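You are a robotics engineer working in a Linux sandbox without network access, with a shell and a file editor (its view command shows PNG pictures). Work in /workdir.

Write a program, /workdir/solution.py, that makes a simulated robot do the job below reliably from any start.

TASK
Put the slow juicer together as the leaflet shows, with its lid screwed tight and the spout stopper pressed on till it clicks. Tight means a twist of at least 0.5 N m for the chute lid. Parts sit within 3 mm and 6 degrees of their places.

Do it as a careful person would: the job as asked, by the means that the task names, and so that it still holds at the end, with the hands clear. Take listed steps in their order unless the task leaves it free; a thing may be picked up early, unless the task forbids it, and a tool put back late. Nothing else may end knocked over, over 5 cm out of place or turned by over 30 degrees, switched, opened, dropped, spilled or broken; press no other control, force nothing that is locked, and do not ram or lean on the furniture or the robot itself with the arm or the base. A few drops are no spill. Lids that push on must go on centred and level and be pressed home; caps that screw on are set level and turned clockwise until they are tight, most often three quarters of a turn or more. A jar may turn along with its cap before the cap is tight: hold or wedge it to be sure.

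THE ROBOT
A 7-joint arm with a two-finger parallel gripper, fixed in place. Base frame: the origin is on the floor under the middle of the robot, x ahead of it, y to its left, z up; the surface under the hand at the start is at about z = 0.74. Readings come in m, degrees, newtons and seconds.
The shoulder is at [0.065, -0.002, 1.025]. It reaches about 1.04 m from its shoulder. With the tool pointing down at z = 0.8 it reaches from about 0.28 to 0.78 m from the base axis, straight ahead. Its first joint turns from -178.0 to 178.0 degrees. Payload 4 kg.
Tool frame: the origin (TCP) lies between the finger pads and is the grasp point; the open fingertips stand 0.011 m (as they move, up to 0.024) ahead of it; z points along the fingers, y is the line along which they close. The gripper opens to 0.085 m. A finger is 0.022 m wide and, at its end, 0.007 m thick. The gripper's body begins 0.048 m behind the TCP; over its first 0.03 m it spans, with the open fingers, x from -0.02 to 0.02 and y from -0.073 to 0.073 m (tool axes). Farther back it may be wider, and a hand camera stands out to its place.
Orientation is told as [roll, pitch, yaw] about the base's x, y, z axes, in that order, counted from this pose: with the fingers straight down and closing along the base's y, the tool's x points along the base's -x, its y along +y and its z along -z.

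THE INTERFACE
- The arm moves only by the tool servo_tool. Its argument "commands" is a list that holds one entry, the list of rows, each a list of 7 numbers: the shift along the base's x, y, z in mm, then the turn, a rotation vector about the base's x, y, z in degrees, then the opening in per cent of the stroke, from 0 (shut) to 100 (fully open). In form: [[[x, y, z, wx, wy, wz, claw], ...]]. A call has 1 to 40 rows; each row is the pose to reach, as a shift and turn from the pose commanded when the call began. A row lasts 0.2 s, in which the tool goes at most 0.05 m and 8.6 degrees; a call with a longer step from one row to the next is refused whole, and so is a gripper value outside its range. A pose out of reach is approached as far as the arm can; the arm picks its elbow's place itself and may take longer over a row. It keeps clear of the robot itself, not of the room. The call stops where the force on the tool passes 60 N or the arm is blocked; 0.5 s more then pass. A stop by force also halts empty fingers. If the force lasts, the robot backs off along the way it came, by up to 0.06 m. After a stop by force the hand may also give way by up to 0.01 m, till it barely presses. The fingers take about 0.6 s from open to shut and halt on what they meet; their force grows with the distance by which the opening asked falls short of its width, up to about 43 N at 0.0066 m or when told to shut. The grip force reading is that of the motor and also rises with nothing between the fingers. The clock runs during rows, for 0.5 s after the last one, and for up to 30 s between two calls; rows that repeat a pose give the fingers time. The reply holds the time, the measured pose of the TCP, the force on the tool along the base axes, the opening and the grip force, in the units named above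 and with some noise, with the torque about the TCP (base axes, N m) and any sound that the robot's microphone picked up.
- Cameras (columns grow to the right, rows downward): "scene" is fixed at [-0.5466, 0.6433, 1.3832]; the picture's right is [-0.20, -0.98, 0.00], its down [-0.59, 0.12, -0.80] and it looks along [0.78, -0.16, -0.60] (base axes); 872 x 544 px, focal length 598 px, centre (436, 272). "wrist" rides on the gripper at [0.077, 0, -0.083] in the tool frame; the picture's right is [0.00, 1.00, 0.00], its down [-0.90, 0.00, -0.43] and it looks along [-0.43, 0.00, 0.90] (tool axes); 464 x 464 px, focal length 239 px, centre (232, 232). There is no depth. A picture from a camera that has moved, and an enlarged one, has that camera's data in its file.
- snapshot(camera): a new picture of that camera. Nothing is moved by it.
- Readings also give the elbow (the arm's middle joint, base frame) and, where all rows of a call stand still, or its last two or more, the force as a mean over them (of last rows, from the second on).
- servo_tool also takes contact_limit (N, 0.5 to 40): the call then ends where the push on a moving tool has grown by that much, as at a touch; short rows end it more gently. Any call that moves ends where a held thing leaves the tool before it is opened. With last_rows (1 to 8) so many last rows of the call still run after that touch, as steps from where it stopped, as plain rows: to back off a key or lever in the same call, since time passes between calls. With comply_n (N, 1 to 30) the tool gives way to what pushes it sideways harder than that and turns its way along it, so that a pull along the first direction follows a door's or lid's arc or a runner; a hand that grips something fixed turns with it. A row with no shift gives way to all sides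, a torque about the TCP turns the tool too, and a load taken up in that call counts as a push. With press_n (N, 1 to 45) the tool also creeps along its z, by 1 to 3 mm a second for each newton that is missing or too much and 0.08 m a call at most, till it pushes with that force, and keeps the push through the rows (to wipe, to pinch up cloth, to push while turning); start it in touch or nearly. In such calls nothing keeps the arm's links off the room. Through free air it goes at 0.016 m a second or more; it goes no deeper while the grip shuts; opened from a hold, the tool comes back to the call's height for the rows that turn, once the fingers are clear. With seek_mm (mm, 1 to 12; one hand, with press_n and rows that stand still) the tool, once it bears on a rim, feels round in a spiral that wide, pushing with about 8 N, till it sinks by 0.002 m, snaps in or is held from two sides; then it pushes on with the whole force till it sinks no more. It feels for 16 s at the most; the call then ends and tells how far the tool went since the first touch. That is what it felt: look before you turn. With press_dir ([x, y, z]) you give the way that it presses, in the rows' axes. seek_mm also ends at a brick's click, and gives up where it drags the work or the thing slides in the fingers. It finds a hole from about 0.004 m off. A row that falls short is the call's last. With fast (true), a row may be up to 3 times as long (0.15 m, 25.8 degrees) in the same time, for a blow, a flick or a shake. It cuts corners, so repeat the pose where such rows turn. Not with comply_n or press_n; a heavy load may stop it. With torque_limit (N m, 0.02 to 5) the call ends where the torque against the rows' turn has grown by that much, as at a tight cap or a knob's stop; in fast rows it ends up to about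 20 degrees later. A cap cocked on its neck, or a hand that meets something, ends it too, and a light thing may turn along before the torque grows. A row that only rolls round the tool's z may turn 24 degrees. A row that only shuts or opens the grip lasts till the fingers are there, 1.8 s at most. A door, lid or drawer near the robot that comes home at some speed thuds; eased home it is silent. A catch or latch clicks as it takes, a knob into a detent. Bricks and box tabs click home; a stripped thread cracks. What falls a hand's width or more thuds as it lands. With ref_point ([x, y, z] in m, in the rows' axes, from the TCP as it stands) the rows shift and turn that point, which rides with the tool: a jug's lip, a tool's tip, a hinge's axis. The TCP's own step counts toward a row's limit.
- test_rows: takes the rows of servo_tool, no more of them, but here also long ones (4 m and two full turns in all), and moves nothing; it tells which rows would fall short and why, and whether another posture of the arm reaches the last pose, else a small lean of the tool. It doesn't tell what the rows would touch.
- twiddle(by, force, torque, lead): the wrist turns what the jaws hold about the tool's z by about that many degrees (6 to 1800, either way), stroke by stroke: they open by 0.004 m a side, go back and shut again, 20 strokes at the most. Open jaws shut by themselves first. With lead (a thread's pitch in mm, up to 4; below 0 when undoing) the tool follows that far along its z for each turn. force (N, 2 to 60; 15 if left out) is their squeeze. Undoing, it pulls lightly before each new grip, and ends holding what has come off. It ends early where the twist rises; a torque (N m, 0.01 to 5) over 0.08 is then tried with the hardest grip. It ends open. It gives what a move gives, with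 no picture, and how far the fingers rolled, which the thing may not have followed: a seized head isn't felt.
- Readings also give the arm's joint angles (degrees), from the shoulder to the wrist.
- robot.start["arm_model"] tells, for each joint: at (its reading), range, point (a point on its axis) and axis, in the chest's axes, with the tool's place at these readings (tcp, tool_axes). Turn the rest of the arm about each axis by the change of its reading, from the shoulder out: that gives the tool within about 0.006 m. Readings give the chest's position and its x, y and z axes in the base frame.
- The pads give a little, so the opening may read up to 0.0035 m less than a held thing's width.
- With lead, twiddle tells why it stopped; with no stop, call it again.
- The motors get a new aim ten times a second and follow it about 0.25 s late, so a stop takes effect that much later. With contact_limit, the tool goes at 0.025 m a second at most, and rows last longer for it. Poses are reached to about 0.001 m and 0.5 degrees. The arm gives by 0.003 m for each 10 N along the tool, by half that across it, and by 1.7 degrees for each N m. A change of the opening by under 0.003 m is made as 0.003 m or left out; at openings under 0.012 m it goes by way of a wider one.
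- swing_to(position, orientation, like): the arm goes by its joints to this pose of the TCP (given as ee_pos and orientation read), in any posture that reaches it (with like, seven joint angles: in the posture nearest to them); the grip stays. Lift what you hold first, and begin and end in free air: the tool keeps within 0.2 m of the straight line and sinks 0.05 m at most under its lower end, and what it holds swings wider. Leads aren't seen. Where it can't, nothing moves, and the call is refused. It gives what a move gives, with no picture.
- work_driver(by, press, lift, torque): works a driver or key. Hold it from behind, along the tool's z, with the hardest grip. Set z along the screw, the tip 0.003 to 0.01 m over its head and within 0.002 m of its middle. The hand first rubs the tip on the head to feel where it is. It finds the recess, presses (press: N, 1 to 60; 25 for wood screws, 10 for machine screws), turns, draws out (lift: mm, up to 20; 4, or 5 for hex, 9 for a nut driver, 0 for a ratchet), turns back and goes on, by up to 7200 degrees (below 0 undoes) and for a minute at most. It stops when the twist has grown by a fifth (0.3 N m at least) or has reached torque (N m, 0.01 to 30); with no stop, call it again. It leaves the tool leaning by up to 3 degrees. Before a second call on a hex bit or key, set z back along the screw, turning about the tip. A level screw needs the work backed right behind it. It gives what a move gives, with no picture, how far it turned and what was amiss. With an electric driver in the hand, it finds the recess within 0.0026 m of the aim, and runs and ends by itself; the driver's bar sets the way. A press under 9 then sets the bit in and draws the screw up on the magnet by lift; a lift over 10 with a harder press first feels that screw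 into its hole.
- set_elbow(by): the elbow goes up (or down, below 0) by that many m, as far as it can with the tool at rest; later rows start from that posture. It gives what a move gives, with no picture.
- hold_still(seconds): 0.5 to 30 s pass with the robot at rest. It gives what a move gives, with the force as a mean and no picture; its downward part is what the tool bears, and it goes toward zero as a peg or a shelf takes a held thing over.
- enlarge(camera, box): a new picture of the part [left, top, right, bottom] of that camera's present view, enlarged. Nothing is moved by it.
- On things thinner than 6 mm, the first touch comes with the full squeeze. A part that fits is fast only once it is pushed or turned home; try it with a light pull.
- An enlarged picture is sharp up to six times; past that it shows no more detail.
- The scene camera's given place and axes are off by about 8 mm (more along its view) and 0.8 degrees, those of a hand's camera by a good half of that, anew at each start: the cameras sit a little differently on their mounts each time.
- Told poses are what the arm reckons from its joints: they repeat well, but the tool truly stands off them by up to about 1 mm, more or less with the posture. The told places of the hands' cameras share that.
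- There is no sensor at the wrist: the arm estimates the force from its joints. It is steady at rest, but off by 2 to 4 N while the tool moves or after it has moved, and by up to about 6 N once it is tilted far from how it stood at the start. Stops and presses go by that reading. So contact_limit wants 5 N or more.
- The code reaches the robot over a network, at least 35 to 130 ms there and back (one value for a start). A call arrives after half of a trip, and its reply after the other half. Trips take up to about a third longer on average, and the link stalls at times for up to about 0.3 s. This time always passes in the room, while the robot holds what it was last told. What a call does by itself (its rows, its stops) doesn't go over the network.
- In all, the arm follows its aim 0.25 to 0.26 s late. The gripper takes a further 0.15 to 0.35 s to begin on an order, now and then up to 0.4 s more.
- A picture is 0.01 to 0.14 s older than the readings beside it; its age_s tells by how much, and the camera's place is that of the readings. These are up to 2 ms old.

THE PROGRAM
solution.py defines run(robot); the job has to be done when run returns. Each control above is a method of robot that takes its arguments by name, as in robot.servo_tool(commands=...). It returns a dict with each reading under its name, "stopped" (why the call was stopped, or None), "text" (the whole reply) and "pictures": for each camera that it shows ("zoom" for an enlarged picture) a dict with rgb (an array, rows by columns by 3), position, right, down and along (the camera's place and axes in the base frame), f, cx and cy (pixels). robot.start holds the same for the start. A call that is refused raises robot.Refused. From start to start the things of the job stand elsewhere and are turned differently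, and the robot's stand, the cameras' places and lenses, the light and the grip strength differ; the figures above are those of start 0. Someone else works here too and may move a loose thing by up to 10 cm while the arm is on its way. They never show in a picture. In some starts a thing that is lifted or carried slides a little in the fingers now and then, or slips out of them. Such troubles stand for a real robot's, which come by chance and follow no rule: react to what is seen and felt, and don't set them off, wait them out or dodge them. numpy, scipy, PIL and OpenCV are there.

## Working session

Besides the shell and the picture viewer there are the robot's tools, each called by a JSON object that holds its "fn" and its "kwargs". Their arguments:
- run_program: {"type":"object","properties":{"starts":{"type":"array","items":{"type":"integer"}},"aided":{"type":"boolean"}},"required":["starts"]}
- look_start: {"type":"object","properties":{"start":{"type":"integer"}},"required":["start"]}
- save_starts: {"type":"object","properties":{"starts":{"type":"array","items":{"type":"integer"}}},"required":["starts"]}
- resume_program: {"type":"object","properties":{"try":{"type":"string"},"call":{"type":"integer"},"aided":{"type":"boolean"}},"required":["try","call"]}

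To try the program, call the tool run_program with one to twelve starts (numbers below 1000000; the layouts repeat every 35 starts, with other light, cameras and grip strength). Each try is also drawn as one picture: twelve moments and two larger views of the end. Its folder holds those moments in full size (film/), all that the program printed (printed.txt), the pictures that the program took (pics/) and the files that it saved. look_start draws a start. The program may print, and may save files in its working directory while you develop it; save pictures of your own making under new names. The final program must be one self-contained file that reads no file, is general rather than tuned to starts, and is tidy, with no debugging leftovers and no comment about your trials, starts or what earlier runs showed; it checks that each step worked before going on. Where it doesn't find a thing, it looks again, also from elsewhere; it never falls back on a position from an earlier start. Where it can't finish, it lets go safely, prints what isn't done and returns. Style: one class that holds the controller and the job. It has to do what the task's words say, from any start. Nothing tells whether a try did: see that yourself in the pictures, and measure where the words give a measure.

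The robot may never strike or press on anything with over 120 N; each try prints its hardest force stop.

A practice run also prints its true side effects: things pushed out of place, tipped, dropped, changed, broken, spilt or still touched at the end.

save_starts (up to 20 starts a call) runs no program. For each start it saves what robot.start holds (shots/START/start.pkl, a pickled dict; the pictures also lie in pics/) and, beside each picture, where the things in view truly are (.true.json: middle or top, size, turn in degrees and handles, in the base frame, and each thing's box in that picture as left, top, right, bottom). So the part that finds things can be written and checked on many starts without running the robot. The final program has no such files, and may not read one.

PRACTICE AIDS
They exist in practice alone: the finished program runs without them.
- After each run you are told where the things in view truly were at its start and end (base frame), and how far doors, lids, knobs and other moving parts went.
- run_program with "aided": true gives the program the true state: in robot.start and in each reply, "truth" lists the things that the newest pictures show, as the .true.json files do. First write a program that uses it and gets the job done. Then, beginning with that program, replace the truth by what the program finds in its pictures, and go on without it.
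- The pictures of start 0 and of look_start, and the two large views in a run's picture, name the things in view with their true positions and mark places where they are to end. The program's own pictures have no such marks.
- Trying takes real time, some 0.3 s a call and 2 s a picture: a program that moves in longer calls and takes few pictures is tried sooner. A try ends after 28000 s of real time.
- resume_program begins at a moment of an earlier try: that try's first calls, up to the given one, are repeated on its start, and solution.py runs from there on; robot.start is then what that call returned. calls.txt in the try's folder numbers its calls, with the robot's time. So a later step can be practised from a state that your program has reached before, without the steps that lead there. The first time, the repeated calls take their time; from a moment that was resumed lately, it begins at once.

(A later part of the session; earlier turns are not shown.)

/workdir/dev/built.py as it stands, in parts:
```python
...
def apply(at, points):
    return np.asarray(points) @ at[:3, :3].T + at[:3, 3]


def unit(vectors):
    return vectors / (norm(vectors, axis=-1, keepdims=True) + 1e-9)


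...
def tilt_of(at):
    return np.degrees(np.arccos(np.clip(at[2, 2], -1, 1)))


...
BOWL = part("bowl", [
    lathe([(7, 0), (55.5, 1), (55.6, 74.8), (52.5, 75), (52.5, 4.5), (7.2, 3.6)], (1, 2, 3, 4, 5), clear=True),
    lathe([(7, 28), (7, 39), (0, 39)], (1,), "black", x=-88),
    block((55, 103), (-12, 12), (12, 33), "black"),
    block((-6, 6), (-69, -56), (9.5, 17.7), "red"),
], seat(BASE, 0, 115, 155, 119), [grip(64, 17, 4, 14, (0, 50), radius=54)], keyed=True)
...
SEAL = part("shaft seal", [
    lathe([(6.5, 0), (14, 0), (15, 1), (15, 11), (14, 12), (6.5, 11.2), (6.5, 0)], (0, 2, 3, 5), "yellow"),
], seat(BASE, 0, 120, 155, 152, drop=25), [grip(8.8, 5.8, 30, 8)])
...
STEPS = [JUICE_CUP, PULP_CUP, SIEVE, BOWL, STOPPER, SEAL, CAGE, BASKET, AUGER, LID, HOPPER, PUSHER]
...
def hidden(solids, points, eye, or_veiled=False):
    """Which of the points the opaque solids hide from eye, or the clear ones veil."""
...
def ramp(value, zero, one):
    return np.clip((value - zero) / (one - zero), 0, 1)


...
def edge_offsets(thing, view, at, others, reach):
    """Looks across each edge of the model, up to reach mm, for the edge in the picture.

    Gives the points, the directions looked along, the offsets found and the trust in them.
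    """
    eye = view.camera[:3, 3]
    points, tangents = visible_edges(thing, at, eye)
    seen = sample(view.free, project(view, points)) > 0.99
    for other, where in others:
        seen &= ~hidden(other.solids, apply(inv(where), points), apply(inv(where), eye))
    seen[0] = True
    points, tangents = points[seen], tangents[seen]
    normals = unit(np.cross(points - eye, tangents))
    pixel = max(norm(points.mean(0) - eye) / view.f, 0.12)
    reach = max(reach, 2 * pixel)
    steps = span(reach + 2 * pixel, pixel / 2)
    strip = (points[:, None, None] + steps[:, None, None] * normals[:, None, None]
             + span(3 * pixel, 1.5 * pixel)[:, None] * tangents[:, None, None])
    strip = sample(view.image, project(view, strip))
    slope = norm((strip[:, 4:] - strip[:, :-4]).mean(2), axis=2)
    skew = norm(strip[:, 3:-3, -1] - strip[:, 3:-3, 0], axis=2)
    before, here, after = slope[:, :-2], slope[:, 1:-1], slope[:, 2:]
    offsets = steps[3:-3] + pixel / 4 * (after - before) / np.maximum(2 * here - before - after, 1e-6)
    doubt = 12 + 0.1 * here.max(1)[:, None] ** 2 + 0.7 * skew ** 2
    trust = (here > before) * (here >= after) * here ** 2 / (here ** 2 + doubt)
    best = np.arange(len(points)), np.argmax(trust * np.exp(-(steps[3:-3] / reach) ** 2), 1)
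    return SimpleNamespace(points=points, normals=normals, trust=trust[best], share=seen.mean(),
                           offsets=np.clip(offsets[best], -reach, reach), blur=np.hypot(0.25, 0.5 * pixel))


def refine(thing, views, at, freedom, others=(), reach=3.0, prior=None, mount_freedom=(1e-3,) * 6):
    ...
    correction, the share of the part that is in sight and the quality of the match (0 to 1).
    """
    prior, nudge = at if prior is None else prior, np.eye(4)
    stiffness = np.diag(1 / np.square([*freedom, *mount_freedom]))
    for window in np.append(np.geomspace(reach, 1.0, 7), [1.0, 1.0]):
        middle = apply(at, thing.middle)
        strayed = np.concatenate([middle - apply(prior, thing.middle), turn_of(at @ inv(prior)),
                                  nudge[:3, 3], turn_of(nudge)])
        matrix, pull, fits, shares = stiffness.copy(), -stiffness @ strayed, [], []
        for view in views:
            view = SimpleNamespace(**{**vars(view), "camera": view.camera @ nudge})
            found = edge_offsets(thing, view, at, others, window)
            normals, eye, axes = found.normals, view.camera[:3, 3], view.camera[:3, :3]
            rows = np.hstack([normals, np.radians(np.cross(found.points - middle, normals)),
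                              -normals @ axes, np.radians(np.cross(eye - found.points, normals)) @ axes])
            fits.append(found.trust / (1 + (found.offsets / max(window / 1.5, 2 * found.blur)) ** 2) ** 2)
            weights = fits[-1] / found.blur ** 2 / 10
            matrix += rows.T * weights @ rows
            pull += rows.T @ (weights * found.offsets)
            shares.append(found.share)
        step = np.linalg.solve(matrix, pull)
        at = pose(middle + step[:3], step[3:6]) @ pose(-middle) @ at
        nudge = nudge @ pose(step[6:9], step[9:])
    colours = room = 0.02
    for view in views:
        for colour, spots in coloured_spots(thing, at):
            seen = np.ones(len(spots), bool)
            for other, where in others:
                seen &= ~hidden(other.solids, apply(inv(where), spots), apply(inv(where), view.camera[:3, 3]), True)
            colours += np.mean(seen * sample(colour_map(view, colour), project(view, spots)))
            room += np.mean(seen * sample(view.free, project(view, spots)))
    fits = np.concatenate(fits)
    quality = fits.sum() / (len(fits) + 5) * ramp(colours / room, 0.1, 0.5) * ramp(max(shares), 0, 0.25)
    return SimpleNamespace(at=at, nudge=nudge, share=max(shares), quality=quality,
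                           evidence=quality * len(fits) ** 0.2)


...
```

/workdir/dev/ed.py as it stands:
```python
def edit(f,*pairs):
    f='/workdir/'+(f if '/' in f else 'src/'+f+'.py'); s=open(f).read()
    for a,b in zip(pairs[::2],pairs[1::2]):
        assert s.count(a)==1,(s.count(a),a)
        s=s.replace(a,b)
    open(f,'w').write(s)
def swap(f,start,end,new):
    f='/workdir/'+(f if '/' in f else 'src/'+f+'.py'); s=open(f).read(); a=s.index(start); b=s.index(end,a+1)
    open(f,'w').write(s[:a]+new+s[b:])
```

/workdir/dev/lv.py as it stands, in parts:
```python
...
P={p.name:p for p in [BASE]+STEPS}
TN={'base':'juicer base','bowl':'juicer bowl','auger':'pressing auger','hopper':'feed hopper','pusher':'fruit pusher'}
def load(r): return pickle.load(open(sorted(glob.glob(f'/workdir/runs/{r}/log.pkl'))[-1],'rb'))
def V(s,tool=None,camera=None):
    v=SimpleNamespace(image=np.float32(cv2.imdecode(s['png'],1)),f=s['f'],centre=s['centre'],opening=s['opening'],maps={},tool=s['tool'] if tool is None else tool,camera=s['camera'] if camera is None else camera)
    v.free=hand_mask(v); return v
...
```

{"fn": "run_program", "kwargs": {"starts": [36,40,42,44,45,49,51,53], "aided": true}}

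```text
start 36: the program ran to its end; ended at 239 s after 141 calls; force stops 0; side effects: juicer pulp on the floor; juicer cup was dropped, not set down; juicer lid was dropped, not set down; juicer strainer was dropped, not set down; juicer pulp was dropped, not set down; picture: runs/032_start36/film.png
truly, at the start (base frame, m): juicer base middle [0.406, 0.508, 0.817], turned 36.0 degrees; juice cup middle [0.103, 0.703, 0.786], turned -42.0 degrees; pulp cup middle [0.036, 0.633, 0.786], turned -42.0 degrees; foam sieve middle [0.154, 0.518, 0.756], turned -42.0 degrees; juicer bowl middle [0.231, 0.727, 0.781], turned -42.0 degrees; shaft seal middle [0.093, 0.573, 0.75], turned -42.0 degrees; wiper cage middle [0.69, 0.181, 0.773], turned -44.0 degrees; strainer basket middle [0.548, 0.235, 0.777], turned -44.0 degrees; pressing auger middle [0.551, 0.131, 0.774], turned -44.0 degrees; feed hopper middle [0.213, 0.594, 0.764], turned -42.0 degrees; fruit pusher middle [0.625, 0.085, 0.792], turned -44.0 degrees; spout stopper middle [0.126, 0.621, 0.753], turned -42.0 degrees; chute lid middle [0.65, 0.324, 0.784], turned -44.0 degrees; juicer bowl tray middle [0.172, 0.66, 0.748], turned -42.0 degrees
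truly, at the end (base frame, m): juicer base middle [0.406, 0.508, 0.817], turned 36.0 degrees; juice cup middle [0.406, 0.644, 0.77], turned -88.0 degrees; foam sieve middle [0.154, 0.517, 0.756], turned -42.0 degrees; juicer bowl middle [0.231, 0.727, 0.781], turned -42.0 degrees; shaft seal middle [0.088, 0.575, 0.75], turned -39.0 degrees; wiper cage middle [0.69, 0.181, 0.773], turned -44.0 degrees; strainer basket middle [0.443, 0.38, 0.78], turned 17.0 degrees; pressing auger middle [0.551, 0.131, 0.774], turned -44.0 degrees; feed hopper middle [0.209, 0.592, 0.764], turned -39.0 degrees; fruit pusher middle [0.635, 0.113, 0.792], turned -44.0 degrees; spout stopper middle [0.11, 0.632, 0.753], turned -54.0 degrees; chute lid middle [0.54, 0.387, 0.789], turned -34.0 degrees; juicer bowl tray middle [0.172, 0.66, 0.748], turned -42.0 degrees; napkin middle [0.102, 1.031, 0.758], its own corners [[0.109, 0.973, 0.74], [0.026, 0.986, 0.755], [0.051, 1.123, 0.741], [0.262, 1.036, 0.741]], 32% lying open

start 40: the program ran to its end; ended at 212 s after 122 calls; force stops 0; side effects: juicer cup was dropped, not set down; juicer strainer was dropped, not set down; juicer lid was dropped, not set down; picture: runs/032_start40/film.png
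truly, at the start (base frame, m): juicer base middle [0.37, 0.407, 0.817], turned -113.0 degrees; juice cup middle [0.096, 0.689, 0.786], turned -46.0 degrees; pulp cup middle [0.025, 0.623, 0.786], turned -46.0 degrees; foam sieve middle [0.133, 0.5, 0.756], turned -46.0 degrees; juicer bowl middle [0.225, 0.703, 0.781], turned -46.0 degrees; shaft seal middle [0.077, 0.56, 0.75], turned -46.0 degrees; wiper cage middle [0.652, 0.155, 0.773], turned -57.0 degrees; strainer basket middle [0.525, 0.239, 0.777], turned -57.0 degrees; pressing auger middle [0.505, 0.136, 0.774], turned -57.0 degrees; feed hopper middle [0.198, 0.572, 0.764], turned -46.0 degrees; fruit pusher middle [0.566, 0.075, 0.792], turned -57.0 degrees; spout stopper middle [0.113, 0.605, 0.753], turned -46.0 degrees; chute lid middle [0.644, 0.303, 0.784], turned -57.0 degrees; juicer tray middle [0.601, 0.205, 0.748], turned -57.0 degrees
truly, at the end (base frame, m): juicer base middle [0.37, 0.407, 0.817], turned -113.0 degrees; juice cup middle [0.2, 0.595, 0.803], turned -28.0 degrees; pulp cup middle [0.091, 0.685, 0.786], turned -45.0 degrees; foam sieve middle [0.133, 0.5, 0.756], turned -46.0 degrees; juicer bowl middle [0.225, 0.703, 0.781], turned -46.0 degrees; shaft seal middle [0.077, 0.56, 0.75], turned -46.0 degrees; wiper cage middle [0.652, 0.155, 0.773], turned -57.0 degrees; strainer basket middle [0.493, 0.255, 0.783], turned -64.0 degrees; pressing auger middle [0.505, 0.136, 0.774], turned -57.0 degrees; feed hopper middle [0.201, 0.577, 0.764], turned -46.0 degrees; fruit pusher middle [0.566, 0.075, 0.792], turned -57.0 degrees; spout stopper middle [0.113, 0.605, 0.753], turned -46.0 degrees; chute lid middle [0.68, 0.301, 0.783], turned 19.0 degrees; juicer tray middle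 [0.601, 0.205, 0.748], turned -57.0 degrees

start 42: the program ran to its end; ended at 413 s after 222 calls; force stops 0; side effects: juicer strainer was dropped, not set down; juicer bowl was dropped, not set down; juicer lid was dropped, not set down; juicer cup was dropped, not set down; picture: runs/032_start42/film.png
truly, at the start (base frame, m): juicer base middle [0.294, 0.55, 0.817], turned -126.0 degrees; juice cup middle [0.019, 0.761, 0.786], turned -46.0 degrees; pulp cup middle [-0.052, 0.696, 0.786], turned -46.0 degrees; foam sieve middle [0.057, 0.573, 0.756], turned -46.0 degrees; juicer bowl middle [0.148, 0.776, 0.781], turned -46.0 degrees; shaft seal middle [0.0, 0.632, 0.75], turned -46.0 degrees; wiper cage middle [0.582, 0.215, 0.773], turned -64.0 degrees; strainer basket middle [0.467, 0.315, 0.777], turned -64.0 degrees; pressing auger middle [0.434, 0.216, 0.774], turned -64.0 degrees; feed hopper middle [0.121, 0.644, 0.764], turned -46.0 degrees; fruit pusher middle [0.487, 0.147, 0.792], turned -64.0 degrees; spout stopper middle [0.036, 0.678, 0.753], turned -46.0 degrees; chute lid middle [0.593, 0.363, 0.784], turned -64.0 degrees
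truly, at the end (base frame, m): juicer base middle [0.294, 0.55, 0.817], turned -126.0 degrees; juice cup middle [0.004, 0.782, 0.782], turned -122.0 degrees; pulp cup middle [-0.051, 0.696, 0.786], turned -46.0 degrees; foam sieve middle [0.057, 0.573, 0.756], turned -46.0 degrees; juicer bowl middle [0.232, 0.755, 0.789], turned -51.0 degrees; shaft seal middle [0.056, 0.638, 0.75], turned -93.0 degrees; wiper cage middle [0.534, 0.229, 0.773], turned -30.0 degrees; strainer basket middle [0.434, 0.489, 0.78], turned -105.0 degrees; pressing auger middle [0.434, 0.216, 0.774], turned -64.0 degrees; feed hopper middle [0.118, 0.671, 0.778], turned -111.0 degrees; fruit pusher middle [0.487, 0.147, 0.792], turned -64.0 degrees; spout stopper middle [0.115, 0.638, 0.755], turned 49.0 degrees; chute lid middle [0.554, 0.346, 0.784], turned -24.0 degrees; juicer bowl tray middle [0.085, 0.714, 0.748], turned -46.0 degrees; juicer leaflet middle [0.551, 0.737, 0.873], turned -50.0 degrees

start 44: the program ran to its end; ended at 412 s after 221 calls; force stops 0; side effects: juicer pulp was dropped, not set down; juicer lid was dropped, not set down; juicer bowl was dropped, not set down; juicer cup was dropped, not set down; juicer auger was dropped, not set down; juicer strainer was dropped, not set down; picture: runs/032_start44/film.png
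truly, at the start (base frame, m): juicer base middle [0.354, 0.54, 0.817], turned -116.0 degrees; juice cup middle [0.013, 0.798, 0.786], turned -37.0 degrees; pulp cup middle [-0.047, 0.722, 0.786], turned -37.0 degrees; foam sieve middle [0.081, 0.619, 0.756], turned -37.0 degrees; juicer bowl middle [0.137, 0.834, 0.781], turned -37.0 degrees; shaft seal middle [0.015, 0.668, 0.75], turned -37.0 degrees; wiper cage middle [0.593, 0.272, 0.773], turned -46.0 degrees; strainer basket middle [0.453, 0.332, 0.777], turned -46.0 degrees; pressing auger middle [0.452, 0.227, 0.774], turned -46.0 degrees; feed hopper middle [0.133, 0.7, 0.764], turned -37.0 degrees; fruit pusher middle [0.524, 0.178, 0.792], turned -46.0 degrees; spout stopper middle [0.043, 0.719, 0.753], turned -37.0 degrees; chute lid middle [0.559, 0.416, 0.784], turned -46.0 degrees; juicer tray middle [0.534, 0.312, 0.748], turned -46.0 degrees
truly, at the end (base frame, m): juicer base middle [0.354, 0.54, 0.817], turned -116.0 degrees; juice cup middle [0.137, 0.723, 0.802], turned -34.0 degrees; pulp cup middle [0.177, 0.516, 0.771], turned 16.0 degrees; foam sieve middle [0.081, 0.619, 0.756], turned -37.0 degrees; juicer bowl middle [0.236, 0.633, 0.795], turned -83.0 degrees; shaft seal middle [0.015, 0.668, 0.75], turned -37.0 degrees; wiper cage middle [0.692, 0.215, 0.777], turned 168.0 degrees; strainer basket middle [0.658, 0.335, 0.784], turned 84.0 degrees; pressing auger middle [0.46, 0.213, 0.77], turned 86.0 degrees; feed hopper middle [0.13, 0.707, 0.764], turned -37.0 degrees; fruit pusher middle [0.518, 0.296, 0.768], turned 14.0 degrees; spout stopper middle [0.043, 0.719, 0.753], turned -37.0 degrees; chute lid middle [0.483, 0.42, 0.793], turned -28.0 degrees; juicer bowl tray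 middle [0.085, 0.763, 0.748], turned -37.0 degrees; juicer leaflet middle [0.517, 0.829, 0.873], turned -38.0 degrees

start 45: the program ran to its end; ended at 273 s after 150 calls; force stops 0; side effects: juicer cup was dropped, not set down; juicer bowl was dropped, not set down; juicer lid was dropped, not set down; picture: runs/032_start45/film.png
truly, at the start (base frame, m): juicer base middle [0.415, 0.373, 0.817], turned -139.0 degrees; juice cup middle [0.103, 0.674, 0.786], turned -47.0 degrees; pulp cup middle [0.031, 0.61, 0.786], turned -47.0 degrees; foam sieve middle [0.138, 0.486, 0.756], turned -47.0 degrees; juicer bowl middle [0.232, 0.687, 0.781], turned -47.0 degrees; shaft seal middle [0.082, 0.546, 0.75], turned -47.0 degrees; wiper cage middle [0.667, 0.133, 0.773], turned -55.0 degrees; strainer basket middle [0.538, 0.215, 0.777], turned -55.0 degrees; pressing auger middle [0.52, 0.111, 0.774], turned -55.0 degrees; feed hopper middle [0.204, 0.556, 0.764], turned -47.0 degrees; fruit pusher middle [0.583, 0.052, 0.792], turned -55.0 degrees; spout stopper middle [0.119, 0.591, 0.753], turned -47.0 degrees; chute lid middle [0.656, 0.281, 0.784], turned -55.0 degrees
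truly, at the end (base frame, m): juicer base middle [0.415, 0.373, 0.817], turned -139.0 degrees; juice cup middle [0.139, 0.71, 0.775], turned 86.0 degrees; pulp cup middle [0.031, 0.61, 0.786], turned -47.0 degrees; foam sieve middle [0.138, 0.486, 0.756], turned -47.0 degrees; juicer bowl middle [0.347, 0.587, 0.791], turned -60.0 degrees; shaft seal middle [0.082, 0.546, 0.75], turned -47.0 degrees; wiper cage middle [0.615, 0.523, 0.79], turned 65.0 degrees; strainer basket middle [0.54, 0.212, 0.777], turned -56.0 degrees; pressing auger middle [0.52, 0.111, 0.774], turned -55.0 degrees; feed hopper middle [0.181, 0.586, 0.764], turned 38.0 degrees; fruit pusher middle [0.583, 0.052, 0.792], turned -55.0 degrees; spout stopper middle [0.082, 0.573, 0.753], turned -67.0 degrees; chute lid middle [0.646, 0.276, 0.784], turned -55.0 degrees; juicer bowl tray middle [0.168, 0.626, 0.748], turned -47.0 degrees; juicer leaflet middle [0.643, 0.681, 0.873], turned -41.0 degrees

start 49: the program ran to its end; ended at 419 s after 219 calls; force stops 0; side effects: juicer pulp was dropped, not set down; juicer cup was dropped, not set down; juicer strainer was dropped, not set down; juicer bowl was dropped, not set down; juicer lid was dropped, not set down; picture: runs/032_start49/film.png
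truly, at the start (base frame, m): juicer base middle [0.337, 0.443, 0.817], turned 54.0 degrees; juice cup middle [0.055, 0.71, 0.786], turned -51.0 degrees; pulp cup middle [-0.022, 0.65, 0.786], turned -51.0 degrees; foam sieve middle [0.077, 0.519, 0.756], turned -51.0 degrees; juicer bowl middle [0.185, 0.714, 0.781], turned -51.0 degrees; shaft seal middle [0.026, 0.582, 0.75], turned -51.0 degrees; wiper cage middle [0.629, 0.168, 0.773], turned -44.0 degrees; strainer basket middle [0.487, 0.223, 0.777], turned -44.0 degrees; pressing auger middle [0.49, 0.118, 0.774], turned -44.0 degrees; feed hopper middle [0.147, 0.585, 0.764], turned -51.0 degrees; fruit pusher middle [0.563, 0.072, 0.792], turned -44.0 degrees; spout stopper middle [0.066, 0.625, 0.753], turned -51.0 degrees; chute lid middle [0.59, 0.311, 0.784], turned -44.0 degrees; juicer bowl tray middle [0.117, 0.657, 0.748], turned -51.0 degrees
truly, at the end (base frame, m): juicer base middle [0.337, 0.443, 0.817], turned 54.0 degrees; juice cup middle [0.09, 0.749, 0.775], turned -17.0 degrees; pulp cup middle [0.107, 0.55, 0.786], turned -72.0 degrees; foam sieve middle [0.155, 0.378, 0.752], turned -29.0 degrees; juicer bowl middle [0.304, 0.609, 0.791], turned -64.0 degrees; shaft seal middle [0.244, 0.53, 0.746], turned -58.0 degrees; wiper cage middle [0.629, 0.168, 0.773], turned -44.0 degrees; strainer basket middle [0.288, 0.275, 0.778], turned -153.0 degrees; pressing auger middle [0.49, 0.118, 0.774], turned -44.0 degrees; feed hopper middle [0.113, 0.636, 0.764], turned -175.0 degrees; fruit pusher middle [0.563, 0.072, 0.792], turned -44.0 degrees; spout stopper middle [0.066, 0.625, 0.753], turned -51.0 degrees; chute lid middle [0.518, 0.31, 0.793], turned -25.0 degrees; juicer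 bowl tray middle [0.117, 0.657, 0.748], turned -51.0 degrees; juicer leaflet middle [0.581, 0.637, 0.873], turned -50.0 degrees

start 51: the program ran to its end; ended at 332 s after 180 calls; force stops 0; side effects: juicer auger on the floor; juicer auger was dropped, not set down; juicer lid was dropped, not set down; juicer cup was dropped, not set down; picture: runs/032_start51/film.png
truly, at the start (base frame, m): juicer base middle [0.534, 0.127, 0.817], turned 124.0 degrees; juice cup middle [0.455, 0.52, 0.786], turned -90.0 degrees; pulp cup middle [0.358, 0.522, 0.786], turned -90.0 degrees; foam sieve middle [0.352, 0.358, 0.756], turned -90.0 degrees; juicer bowl middle [0.558, 0.441, 0.781], turned -90.0 degrees; shaft seal middle [0.352, 0.44, 0.75], turned -90.0 degrees; wiper cage middle [0.448, -0.283, 0.773], turned -96.0 degrees; strainer basket middle [0.404, -0.137, 0.777], turned -96.0 degrees; pressing auger middle [0.323, -0.204, 0.774], turned -96.0 degrees; feed hopper middle [0.448, 0.365, 0.764], turned -90.0 degrees; fruit pusher middle [0.332, -0.29, 0.792], turned -96.0 degrees; spout stopper middle [0.41, 0.448, 0.753], turned -90.0 degrees; chute lid middle [0.537, -0.165, 0.784], turned -96.0 degrees
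truly, at the end (base frame, m): juicer base middle [0.534, 0.127, 0.817], turned 124.0 degrees; juice cup middle [0.454, 0.464, 0.774], turned -154.0 degrees; pulp cup middle [0.348, 0.392, 0.775], turned -158.0 degrees; foam sieve middle [0.402, 0.32, 0.763], turned -81.0 degrees; juicer bowl middle [0.56, 0.444, 0.781], turned -90.0 degrees; shaft seal middle [0.501, 0.279, 0.746], turned -145.0 degrees; wiper cage middle [0.448, -0.283, 0.773], turned -96.0 degrees; strainer basket middle [0.404, -0.137, 0.777], turned -96.0 degrees; feed hopper middle [0.5, 0.367, 0.778], turned -62.0 degrees; fruit pusher middle [0.332, -0.29, 0.792], turned -96.0 degrees; spout stopper middle [0.411, 0.465, 0.753], turned -88.0 degrees; chute lid middle [0.503, -0.057, 0.791], turned -93.0 degrees; juicer bowl tray middle [0.47, 0.44, 0.748], turned -90.0 degrees; napkin middle [0.651, 0.757, 0.758], its own corners [[0.615, 0.711, 0.74], [0.565, 0.78, 0.755], [0.68, 0.858, 0.741], [0.767, 0.648, 0.741]], 32% lying open; juicer leaflet middle [0.857, 0.171, 0.873], turned -87.0 degrees

start 53: the program ran to its end; ended at 402 s after 222 calls; force stops 0; side effects: juicer lid was dropped, not set down; juicer strainer was dropped, not set down; juicer bowl was dropped, not set down; juicer cup was dropped, not set down; picture: runs/032_start53/film.png
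truly, at the start (base frame, m): juicer base middle [0.295, 0.532, 0.817], turned -107.0 degrees; juice cup middle [-0.024, 0.777, 0.786], turned -43.0 degrees; pulp cup middle [-0.091, 0.707, 0.786], turned -43.0 degrees; foam sieve middle [0.025, 0.591, 0.756], turned -43.0 degrees; juicer bowl middle [0.104, 0.799, 0.781], turned -43.0 degrees; shaft seal middle [-0.035, 0.647, 0.75], turned -43.0 degrees; wiper cage middle [0.543, 0.239, 0.773], turned -47.0 degrees; strainer basket middle [0.404, 0.301, 0.777], turned -47.0 degrees; pressing auger middle [0.401, 0.197, 0.774], turned -47.0 degrees; feed hopper middle [0.085, 0.667, 0.764], turned -43.0 degrees; fruit pusher middle [0.472, 0.147, 0.792], turned -47.0 degrees; spout stopper middle [-0.001, 0.695, 0.753], turned -43.0 degrees; chute lid middle [0.511, 0.384, 0.784], turned -47.0 degrees; juicer tray middle [0.484, 0.281, 0.748], turned -47.0 degrees
truly, at the end (base frame, m): juicer base middle [0.295, 0.532, 0.817], turned -107.0 degrees; juice cup middle [0.007, 0.782, 0.786], turned -44.0 degrees; pulp cup middle [-0.091, 0.707, 0.786], turned -43.0 degrees; foam sieve middle [0.025, 0.591, 0.756], turned -44.0 degrees; juicer bowl middle [0.125, 0.717, 0.782], turned -54.0 degrees; shaft seal middle [-0.035, 0.647, 0.75], turned -43.0 degrees; wiper cage middle [0.251, 0.347, 0.791], turned -45.0 degrees; strainer basket middle [0.355, 0.408, 0.773], turned 27.0 degrees; pressing auger middle [0.401, 0.197, 0.774], turned -47.0 degrees; feed hopper middle [0.079, 0.626, 0.764], turned 46.0 degrees; spout stopper middle [0.047, 0.695, 0.755], turned -26.0 degrees; chute lid middle [0.503, 0.368, 0.783], turned 28.0 degrees; juicer bowl tray middle [0.045, 0.734, 0.748], turned -43.0 degrees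; juicer leaflet middle [0.48, 0.805, 0.873], turned -48.0 degrees
```

```bash
cd /workdir && for d in runs/032*; do echo "== $d"; awk '/DROP/{d=$0} / inspect /{i=$0} /CASE/{sub(/.* inspect [a-z ]* q/,"q",i); sub(/ *DROP /,"",d); sub(/\[.*\]/,"",d); sub(/\.[0-9]*$/,"",d); print d, "|", i, "|", $(NF-1), $NF; i=""} /Trying|NO PLAN|CRASH/{print}' $d/printed.txt; done
```

```text
== runs/032_start36
juice cup  90 rolled 151 | q0.41 s1.0 e[ 0.3  0.7 -1.8] t90/90 | 34 True
chute lid  9 rolled 35 | q0.53 s1.0 e[-0.2  0.3 -0.4] t9/9 | 44 True
strainer basket  70 rolled 25 | q0.60 s1.0 e[ 0.9  0.5 -0.1] t70/70 | 54 True
Trying again the pusher has moved
pulp cup  89 rolled 365 |  | 65 False
Trying again the pusher has moved
Trying again the spout stopper has moved
Trying again the spout stopper has moved
== runs/032_start40
juice cup  52 rolled 35 | q0.32 s1.0 e[-0.9  4.1  2.9] t131/52 | 35 False
chute lid  118 rolled 194 | q0.48 s1.0 e[ 0.   0.5 -0.3] t118/118 | 45 True
Trying again the pulp cup has moved
Trying again the strainer basket has moved
Trying again the pulp cup has moved
strainer basket  13 rolled 52 | q0.66 s1.0 e[ 0.3 -0.  -0.1] t13/13 | 62 True
CRASH Traceback (most recent call last):
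== runs/032_start42
juice cup  77 rolled 70 | q0.41 s1.0 e[-0.1 -0.4 -0.8] t77/77 | 33 True
chute lid  0 rolled 42 | q0.52 s1.0 e[-0.1  0.5 -0.6] t0/0 | 43 True
spout stopper  90 rolled 13 | q0.72 s1.0 e[-0.4  0.4  0.8] t90/90 | 53 True
wiper cage  0 rolled 76 | q0.69 s1.0 e[0.2 1.1 0.3] t0/0 | 63 True
shaft seal  180 rolled 34 | q0.63 s1.0 e[-1.  -0.3  0.6] t0/180 | 73 True
strainer basket  70 rolled 76 | q0.66 s1.0 e[-0.7  1.  -0.7] t70/70 | 83 True
hopper  65 rolled 65 | q0.61 s1.0 e[-0.5  0.2 -0.6] t65/65 | 95 True
bowl  10 rolled 54 | q0.52 s1.0 e[-0.7 -1.1 -0.2] t10/10 y-0 | 105 True
== runs/032_start44
juice cup  54 rolled 21 | q0.50 s1.0 e[-0.3  0.6 -0.6] t54/54 | 34 True
chute lid  10 rolled 41 | q0.55 s1.0 e[ 0.1  0.  -0.6] t10/10 | 44 True
pulp cup  89 rolled 88 | q0.61 s1.0 e[-0.3 -0.  -1.3] t87/89 | 54 True
wiper cage  168 rolled 233 | q0.46 s1.0 e[0.2 0.4 1.9] t13/168 | 64 False
auger  129 rolled 91 | q0.72 s1.0 e[-0.5  0.7 -0.2] t130/129 | 74 True
strainer basket  70 rolled 233 | q0.32 s1.0 e[-4.3  1.5 -8.3] t60/70 | 84 False
pusher  84 rolled 62 | q0.62 s1.0 e[-0.5  0.4 -0.6] t84/84 | 94 True
bowl  98 rolled 80 | q0.27 s1.0 e[-1.6 -0.8 -2.1] t97/98 y-30 | 104 False
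== runs/032_start45
juice cup  89 rolled 121 | q0.50 s1.0 e[-1.3 -0.2 -0.3] t89/89 | 37 True
chute lid  0 rolled 57 | q0.56 s1.0 e[-1.3  1.5 -0.7] t0/0 | 47 True
Trying again the spout stopper has moved
Trying again the hopper has moved
wiper cage  90 rolled 269 | q0.61 s1.0 e[-1.6  0.5 -0.2] t90/90 | 59 True
Trying again the spout stopper has moved
Trying again the hopper has moved
bowl  13 rolled 83 | q0.56 s0.9 e[-0.9 -0.3 -0.2] t13/13 y1 | 75 True
== runs/032_start49
juice cup  82 rolled 87 | q0.49 s1.0 e[-0.1  0.6 -0.1] t82/82 | 32 True
chute lid  12 rolled 44 | q0.57 s1.0 e[ 0.1 -0.  -0.5] t12/12 | 42 True
shaft seal  0 rolled 52 | q0.80 s1.0 e[-0.5  0.4  0.3] t0/0 | 52 True
strainer basket  173 rolled 150 | q0.51 s1.0 e[-0.   0.7 -0.1] t173/173 | 62 True
foam sieve  180 rolled 114 | q0.57 s1.0 e[ 0.2  0.6 -0.5] t179/180 | 72 True
hopper  17 rolled 29 | q0.79 s1.0 e[0.3 0.6 0. ] t17/17 | 82 True
pulp cup  0 rolled 36 | q0.77 s1.0 e[-0.1  0.1  0.2] t0/0 | 92 True
bowl  7 rolled 60 | q0.52 s1.0 e[ 0.2 -1.2 -0.6] t7/7 y-0 | 102 True
== runs/032_start51
juice cup  89 rolled 84 | q0.49 s1.0 e[-1.   0.3 -0.1] t89/89 | 32 True
chute lid  12 rolled 35 | q0.57 s1.0 e[-0.2  0.4 -0.1] t12/12 | 42 True
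auger  81 rolled 831 |  | 52 False
shaft seal  0 rolled 55 | q0.81 s1.0 e[-0.6  0.9  0.2] t0/0 | 60 True
foam sieve  27 rolled 22 | q0.73 s0.8 e[-0.3  0.3  0.2] t26/27 | 70 True
pulp cup  89 rolled 93 | q0.67 s1.0 e[-0.6 -0.  -1.2] t89/89 | 80 True
Trying again the hopper has moved
Trying again the spout stopper has moved
== runs/032_start53
juice cup  0 rolled 34 | q0.60 s1.0 e[0.1 0.6 0.4] t0/0 | 32 True
chute lid  118 rolled 144 | q0.49 s1.0 e[ 0.6 -0.2  0.1] t118/118 | 42 True
wiper cage  90 rolled 104 | q0.60 s1.0 e[ 0.7  0.7 -0.3] t90/90 | 52 True
pusher  84 rolled 97 | q0.57 s1.0 e[ 0.5  0.4 -0.2] t84/84 | 62 True
strainer basket  0 rolled 5 | q0.70 s1.0 e[ 0.6  0.2 -0.3] t0/0 | 72 True
spout stopper  90 rolled 27 | q0.80 s0.8 e[ 0.5  0.5 -0.6] t89/90 | 82 True
hopper  65 rolled 41 | q0.72 s1.0 e[-0.2  0.2 -0.2] t65/65 | 95 True
bowl  1 rolled 57 | q0.58 s0.9 e[ 1.1 -0.9  0.5] t1/1 y-0 | 105 True
```

```bash
cd /workdir && grep -A22 CRASH runs/032_start40/printed.txt | tail -12 | cut -c1-200; cat > dev/q1.py <<'E'
from lv import *
import os,collections
rows=[]
for d in sorted(glob.glob('/workdir/runs/03[012]_*')):
    r=os.path.basename(d); S,F,m=load(r)
    for k,f in enumerate(F):
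        if f['who']!='inspect': continue
        th=P[f['name']]; t=S[f['views'][-1][0]]['truth'].get(TN.get(th.name,th.name)); c=1e3*np.array(t['centre'])
        e=norm(apply(f['at'],th.middle-(0,7*(th is BOWL),0))-c); dt=abs(tilt_of(f['at'])-t['tilt'])
        if th is SEAL: dt=min(dt,abs(180-tilt_of(f['at'])-t['tilt']))
        per=[]
        for n,tool,cam in f['views']:
            v=V(S[n],tool,cam); o=edge_offsets(th,v,f['at'],[(P[n],x) for n,x in f['others']],1.); q=o.trust/(1+(o.offsets/max(.67,2*o.blur))**2)**2
            eye=cam[:3,3]; rays=unit(o.points-eye)*norm(o.points.mean(0)-eye)
            veil=hidden(th.solids,apply(inv(f['at']),o.points),apply(inv(f['at']),eye),True)
            per.append((q,rays,veil))
        q=np.concatenate([p[0] for p in per]); fac=f['q']/max(q.sum()/(len(q)+5),1e-6)
        rows.append(dict(r=r,k=k,name=th.name,e=e,dt=dt,tilt=t['tilt'],q=f['q'],fac=min(fac,1) if fac<.93 else 1,per=per))
pickle.dump(rows,open('/tmp/q1.pkl','wb')); print(len(rows))
E
dev/py dev/q1.py; cat > dev/q2.py <<'E'
from lv import *
rows=pickle.load(open('/tmp/q1.pkl','rb'))
def Q(r,sig,veilw,geo):
    th=P[r['name']]; num=[];den=[]
    for q,rays,veil in r['per']:
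        w=np.ones(len(q))
        if sig: w=1/cKDTree(rays).query_ball_point(rays,sig*th.radius/11,return_length=True); w/=w.mean()
        w=w*np.where(veil,veilw,1); num.append(w@q); den.append(w.sum()+2.5)
    num,den=np.array(num),np.array(den)
    return r['fac']*(np.exp(den@np.log(num/den+1e-3)/den.sum()) if geo else num.sum()/den.sum())
for a in ((0,1,0),(1.6,1,0),(2.5,1,0),(1.6,.4,0),(1.6,1,1),(1.6,.4,1)):
    print(a)
    for names in (['juice cup'],['chute lid'],['bowl'],[p.name for p in STEPS if not p.solids[0].clear]):
        R=[r for r in rows if r['name'] in names]
        tu=sorted(Q(r,*a) for r in R if r['e']<3.5 and r['dt']<6 and r['tilt']<20); tl=sorted(Q(r,*a) for r in R if r['e']<3.5 and r['dt']<6 and r['tilt']>=20); fa=sorted(Q(r,*a) for r in R if r['e']>15)
        print('  ',names[0][:9].ljust(9),'up',np.array(tu[:3]),'%.2f'%np.median(tu),'lying',np.array(tl[:4]),'false',len(fa),np.array(fa[-4:]))
E
dev/py dev/q2.py
```

```text
                 ~~~~~~~~~~~~^^^^^^^
  File "solution.py", line 967, in seat_of
    host = self.at[thing.seat.host.name]
           ~~~~~~~^^^^^^^^^^^^^^^^^^^^^^
KeyError: 'juice cup'

TRUE cup 231.9/-8/52 cup 447.2/-6/0 siev 116.2/-75/0 bowl 333.3/-111/0 stop 175.3/-145/0 seal 332.5/-116/0 cage 695.5/-116/0 bask 193.8/-121/13 auge 301.2/-128/0 lid 606.6/-228/118 hopp 552.8/-242/0 p
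END 205.8 66 43



                                                                                                                                                                                                        
623
(0, 1, 0)
   juice cup up [0.44 0.44 0.54] 0.62 lying [0.41 0.42 0.48 0.48] false 133 [0.37 0.39 0.4  0.4 ]
   chute lid up [0.43 0.43 0.45] 0.51 lying [0.47 0.49] false 3 [0.17 0.18 0.19]
   bowl      up [0.46 0.46 0.47] 0.52 lying [0.27] false 2 [0.03 0.07]
   pulp cup  up [0.5  0.51 0.53] 0.71 lying [0.42 0.52 0.52 0.52] false 76 [0.52 0.52 0.55 0.57]
(1.6, 1, 0)
   juice cup up [0.45 0.45 0.55] 0.65 lying [0.41 0.44 0.5  0.5 ] false 133 [0.32 0.32 0.33 0.33]
   chute lid up [0.44 0.44 0.47] 0.53 lying [0.49 0.51] false 3 [0.16 0.18 0.18]
   bowl      up [0.46 0.46 0.47] 0.52 lying [0.29] false 2 [0.03 0.06]
   pulp cup  up [0.51 0.51 0.52] 0.71 lying [0.42 0.5  0.55 0.55] false 76 [0.45 0.45 0.48 0.51]
(2.5, 1, 0)
   juice cup up [0.46 0.46 0.56] 0.65 lying [0.42 0.45 0.5  0.51] false 133 [0.33 0.33 0.35 0.36]
   chute lid up [0.44 0.44 0.46] 0.52 lying [0.47 0.48] false 3 [0.17 0.18 0.18]
   bowl      up [0.45 0.46 0.48] 0.52 lying [0.29] false 2 [0.03 0.06]
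   pulp cup  up [0.51 0.51 0.52] 0.71 lying [0.42 0.51 0.54 0.55] false 76 [0.45 0.46 0.48 0.51]
(1.6, 0.4, 0)
   juice cup up [0.47 0.47 0.57] 0.67 lying [0.44 0.46 0.52 0.52] false 133 [0.31 0.31 0.32 0.32]
   chute lid up [0.49 0.49 0.5 ] 0.56 lying [0.52 0.53] false 3 [0.17 0.18 0.18]
   bowl      up [0.48 0.48 0.49] 0.55 lying [0.32] false 2 [0.03 0.06]
   pulp cup  up [0.51 0.51 0.52] 0.71 lying [0.42 0.5  0.55 0.55] false 76 [0.45 0.45 0.48 0.51]
(1.6, 1, 1)
   juice cup up [0.45 0.45 0.55] 0.65 lying [0.41 0.44 0.5  0.51] false 133 [0.32 0.32 0.32 0.33]
   chute lid up [0.44 0.44 0.47] 0.53 lying [0.49 0.5 ] false 3 [0.16 0.18 0.18]
   bowl      up [0.46 0.46 0.47] 0.52 lying [0.29] false 2 [0.03 0.06]
   pulp cup  up [0.51 0.51 0.51] 0.71 lying [0.37 0.51 0.55 0.55] false 76 [0.44 0.44 0.47 0.51]
(1.6, 0.4, 1)
   juice cup up [0.47 0.47 0.56] 0.67 lying [0.44 0.45 0.52 0.52] false 133 [0.3  0.31 0.31 0.32]
   chute lid up [0.49 0.49 0.5 ] 0.56 lying [0.52 0.53] false 3 [0.17 0.18 0.18]
   bowl      up [0.48 0.48 0.49] 0.55 lying [0.32] false 2 [0.03 0.06]
   pulp cup  up [0.51 0.51 0.51] 0.71 lying [0.37 0.51 0.55 0.55] false 76 [0.44 0.44 0.47 0.51]
```

```bash
cd /workdir && sed -i '/^for a in/,$d' dev/q2.py && cat >> dev/q2.py <<'E'
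for r in rows:
    q=Q(r,1.6,.4,0)
    if not P[r['name']].solids[0].clear and ((r['e']>15 and q>.42) or (r['e']<3.5 and r['dt']<6 and q<.57)) or (q>.44 and r['e']<15 and (r['e']>3.5 or r['dt']>6)): print(r['r'],r['k'],r['name'],'e%.0f dt%.0f t%d q%.2f -> %.2f'%(r['e'],r['dt'],r['tilt'],r['q'],q))
E
dev/py dev/q2.py
```

```text
030_start0 73 spout stopper e17 dt23 t77 q0.46 -> 0.45
030_start0 77 spout stopper e92 dt20 t77 q0.51 -> 0.44
030_start0 78 spout stopper e92 dt6 t77 q0.57 -> 0.44
030_start0 89 spout stopper e93 dt7 t77 q0.54 -> 0.45
030_start0 92 spout stopper e80 dt21 t77 q0.47 -> 0.48
030_start12 65 shaft seal e1 dt0 t1 q0.51 -> 0.51
030_start15 43 spout stopper e1 dt1 t0 q0.52 -> 0.54
030_start15 44 spout stopper e1 dt2 t0 q0.49 -> 0.51
030_start15 63 spout stopper e28 dt20 t90 q0.58 -> 0.51
030_start15 70 spout stopper e3 dt1 t90 q0.41 -> 0.42
030_start15 71 spout stopper e1 dt0 t90 q0.55 -> 0.55
030_start3 28 pulp cup e1 dt0 t0 q0.54 -> 0.55
030_start3 29 pulp cup e1 dt0 t0 q0.54 -> 0.55
030_start3 76 auger e1 dt1 t0 q0.55 -> 0.54
030_start3 77 auger e1 dt1 t0 q0.55 -> 0.53
030_start8 79 auger e2 dt159 t0 q0.60 -> 0.60
030_start8 80 auger e3 dt158 t0 q0.62 -> 0.62
031_start13 96 hopper e1 dt2 t180 q0.52 -> 0.55
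031_start13 97 hopper e1 dt2 t180 q0.52 -> 0.55
031_start16 79 strainer basket e1 dt1 t0 q0.55 -> 0.57
031_start3 89 auger e1 dt1 t0 q0.53 -> 0.52
031_start3 90 auger e1 dt1 t0 q0.54 -> 0.52
031_start3 111 hopper e1 dt1 t0 q0.57 -> 0.57
031_start3 112 hopper e1 dt1 t0 q0.56 -> 0.55
031_start3 126 pusher e1 dt0 t1 q0.56 -> 0.57
031_start3 127 pusher e1 dt0 t1 q0.56 -> 0.56
032_start44 36 wiper cage e2 dt155 t168 q0.46 -> 0.46
032_start49 34 strainer basket e1 dt0 t173 q0.51 -> 0.50
032_start49 38 foam sieve e14 dt176 t180 q0.46 -> 0.46
032_start49 39 foam sieve e1 dt1 t180 q0.57 -> 0.56
032_start51 33 foam sieve e3 dt18 t27 q0.48 -> 0.48
```

```bash
cd /workdir && dev/py - <<'E'
from ed import *
edit('d_sight','''    Gives the points, the directions looked along, the offsets found and the trust in them.
''','''    Gives the points, the directions looked along, the offsets found and the trust in them, and
    what each point is worth: less where points crowd in the picture or lie behind a clear wall.
''','''    return SimpleNamespace(points=points, normals=normals, trust=trust[best], share=seen.mean(),
''','''    rays = unit(points - eye) * norm(points.mean(0) - eye)
    alone = 1 / cKDTree(rays).query_ball_point(rays, thing.radius / 7, return_length=True)
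    veiled = hidden([s for s in thing.solids if s.clear], apply(inv(at), points), apply(inv(at), eye), True)
    return SimpleNamespace(points=points, normals=normals, trust=trust[best], share=seen.mean(),
                           worth=alone / alone.mean() * np.where(veiled, 0.4, 1),
''','''        matrix, pull, fits, shares = stiffness.copy(), -stiffness @ strayed, [], []
''','''        matrix, pull, fitting, worth, share = stiffness.copy(), -stiffness @ strayed, 0, 5, 0
''','''            fits.append(found.trust / (1 + (found.offsets / max(window / 1.5, 2 * found.blur)) ** 2) ** 2)
            weights = fits[-1] / found.blur ** 2 / 10
''','''            fits = found.trust / (1 + (found.offsets / max(window / 1.5, 2 * found.blur)) ** 2) ** 2
            weights = fits / found.blur ** 2 / 10
''','''            shares.append(found.share)
''','''            fitting, worth, share = fitting + fits @ found.worth, worth + found.worth.sum(), max(share, found.share)
''','''    fits = np.concatenate(fits)
    quality = fits.sum() / (len(fits) + 5) * ramp(colours / room, 0.1, 0.5) * ramp(max(shares), 0, 0.25)
    return SimpleNamespace(at=at, nudge=nudge, share=max(shares), quality=quality,
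                           evidence=quality * len(fits) ** 0.2)
''','''    quality = fitting / worth * ramp(colours / room, 0.1, 0.5) * ramp(share, 0, 0.25)
    return SimpleNamespace(at=at, nudge=nudge, share=share, quality=quality, evidence=quality * worth ** 0.2)
''')
E
grep -E "inspect (wiper|strainer|bowl)" runs/032_start44/printed.txt; grep "inspect juice" runs/032_start40/printed.txt
```

```text
    #35 c127 inspect wiper cage q0.29 s1.0 e[-0.  -1.7 -7.1] t7/168
    #36 c127 inspect wiper cage q0.46 s1.0 e[0.2 0.4 1.9] t13/168
    #45 c173 inspect strainer basket q0.26 s1.0 e[ 2.5 -2.3 -9.3] t12/70
    #46 c173 inspect strainer basket q0.32 s1.0 e[-4.3  1.5 -8.3] t60/70
    #55 c219 inspect bowl q0.07 s1.0 e[ 6.1 -7.7 34.1] t7/98 y84
    #56 c219 inspect bowl q0.27 s1.0 e[-1.6 -0.8 -2.1] t97/98 y-30
    #20 c61 inspect juice cup q0.22 s1.0 e[-16.2  -1.6  20.2] t5/52
    #21 c61 inspect juice cup q0.32 s1.0 e[-0.9  4.1  2.9] t131/52
```

```bash
cd /workdir && dev/py dev/lv.py 032_start44 36 46 56 032_start40 21 && python3 -c "
import cv2; a=cv2.imread('tmp/a.png'); cv2.imwrite('tmp/a.png',cv2.resize(a,None,fx=.75,fy=.75,interpolation=cv2.INTER_AREA))"
```

```text
(no output)
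```

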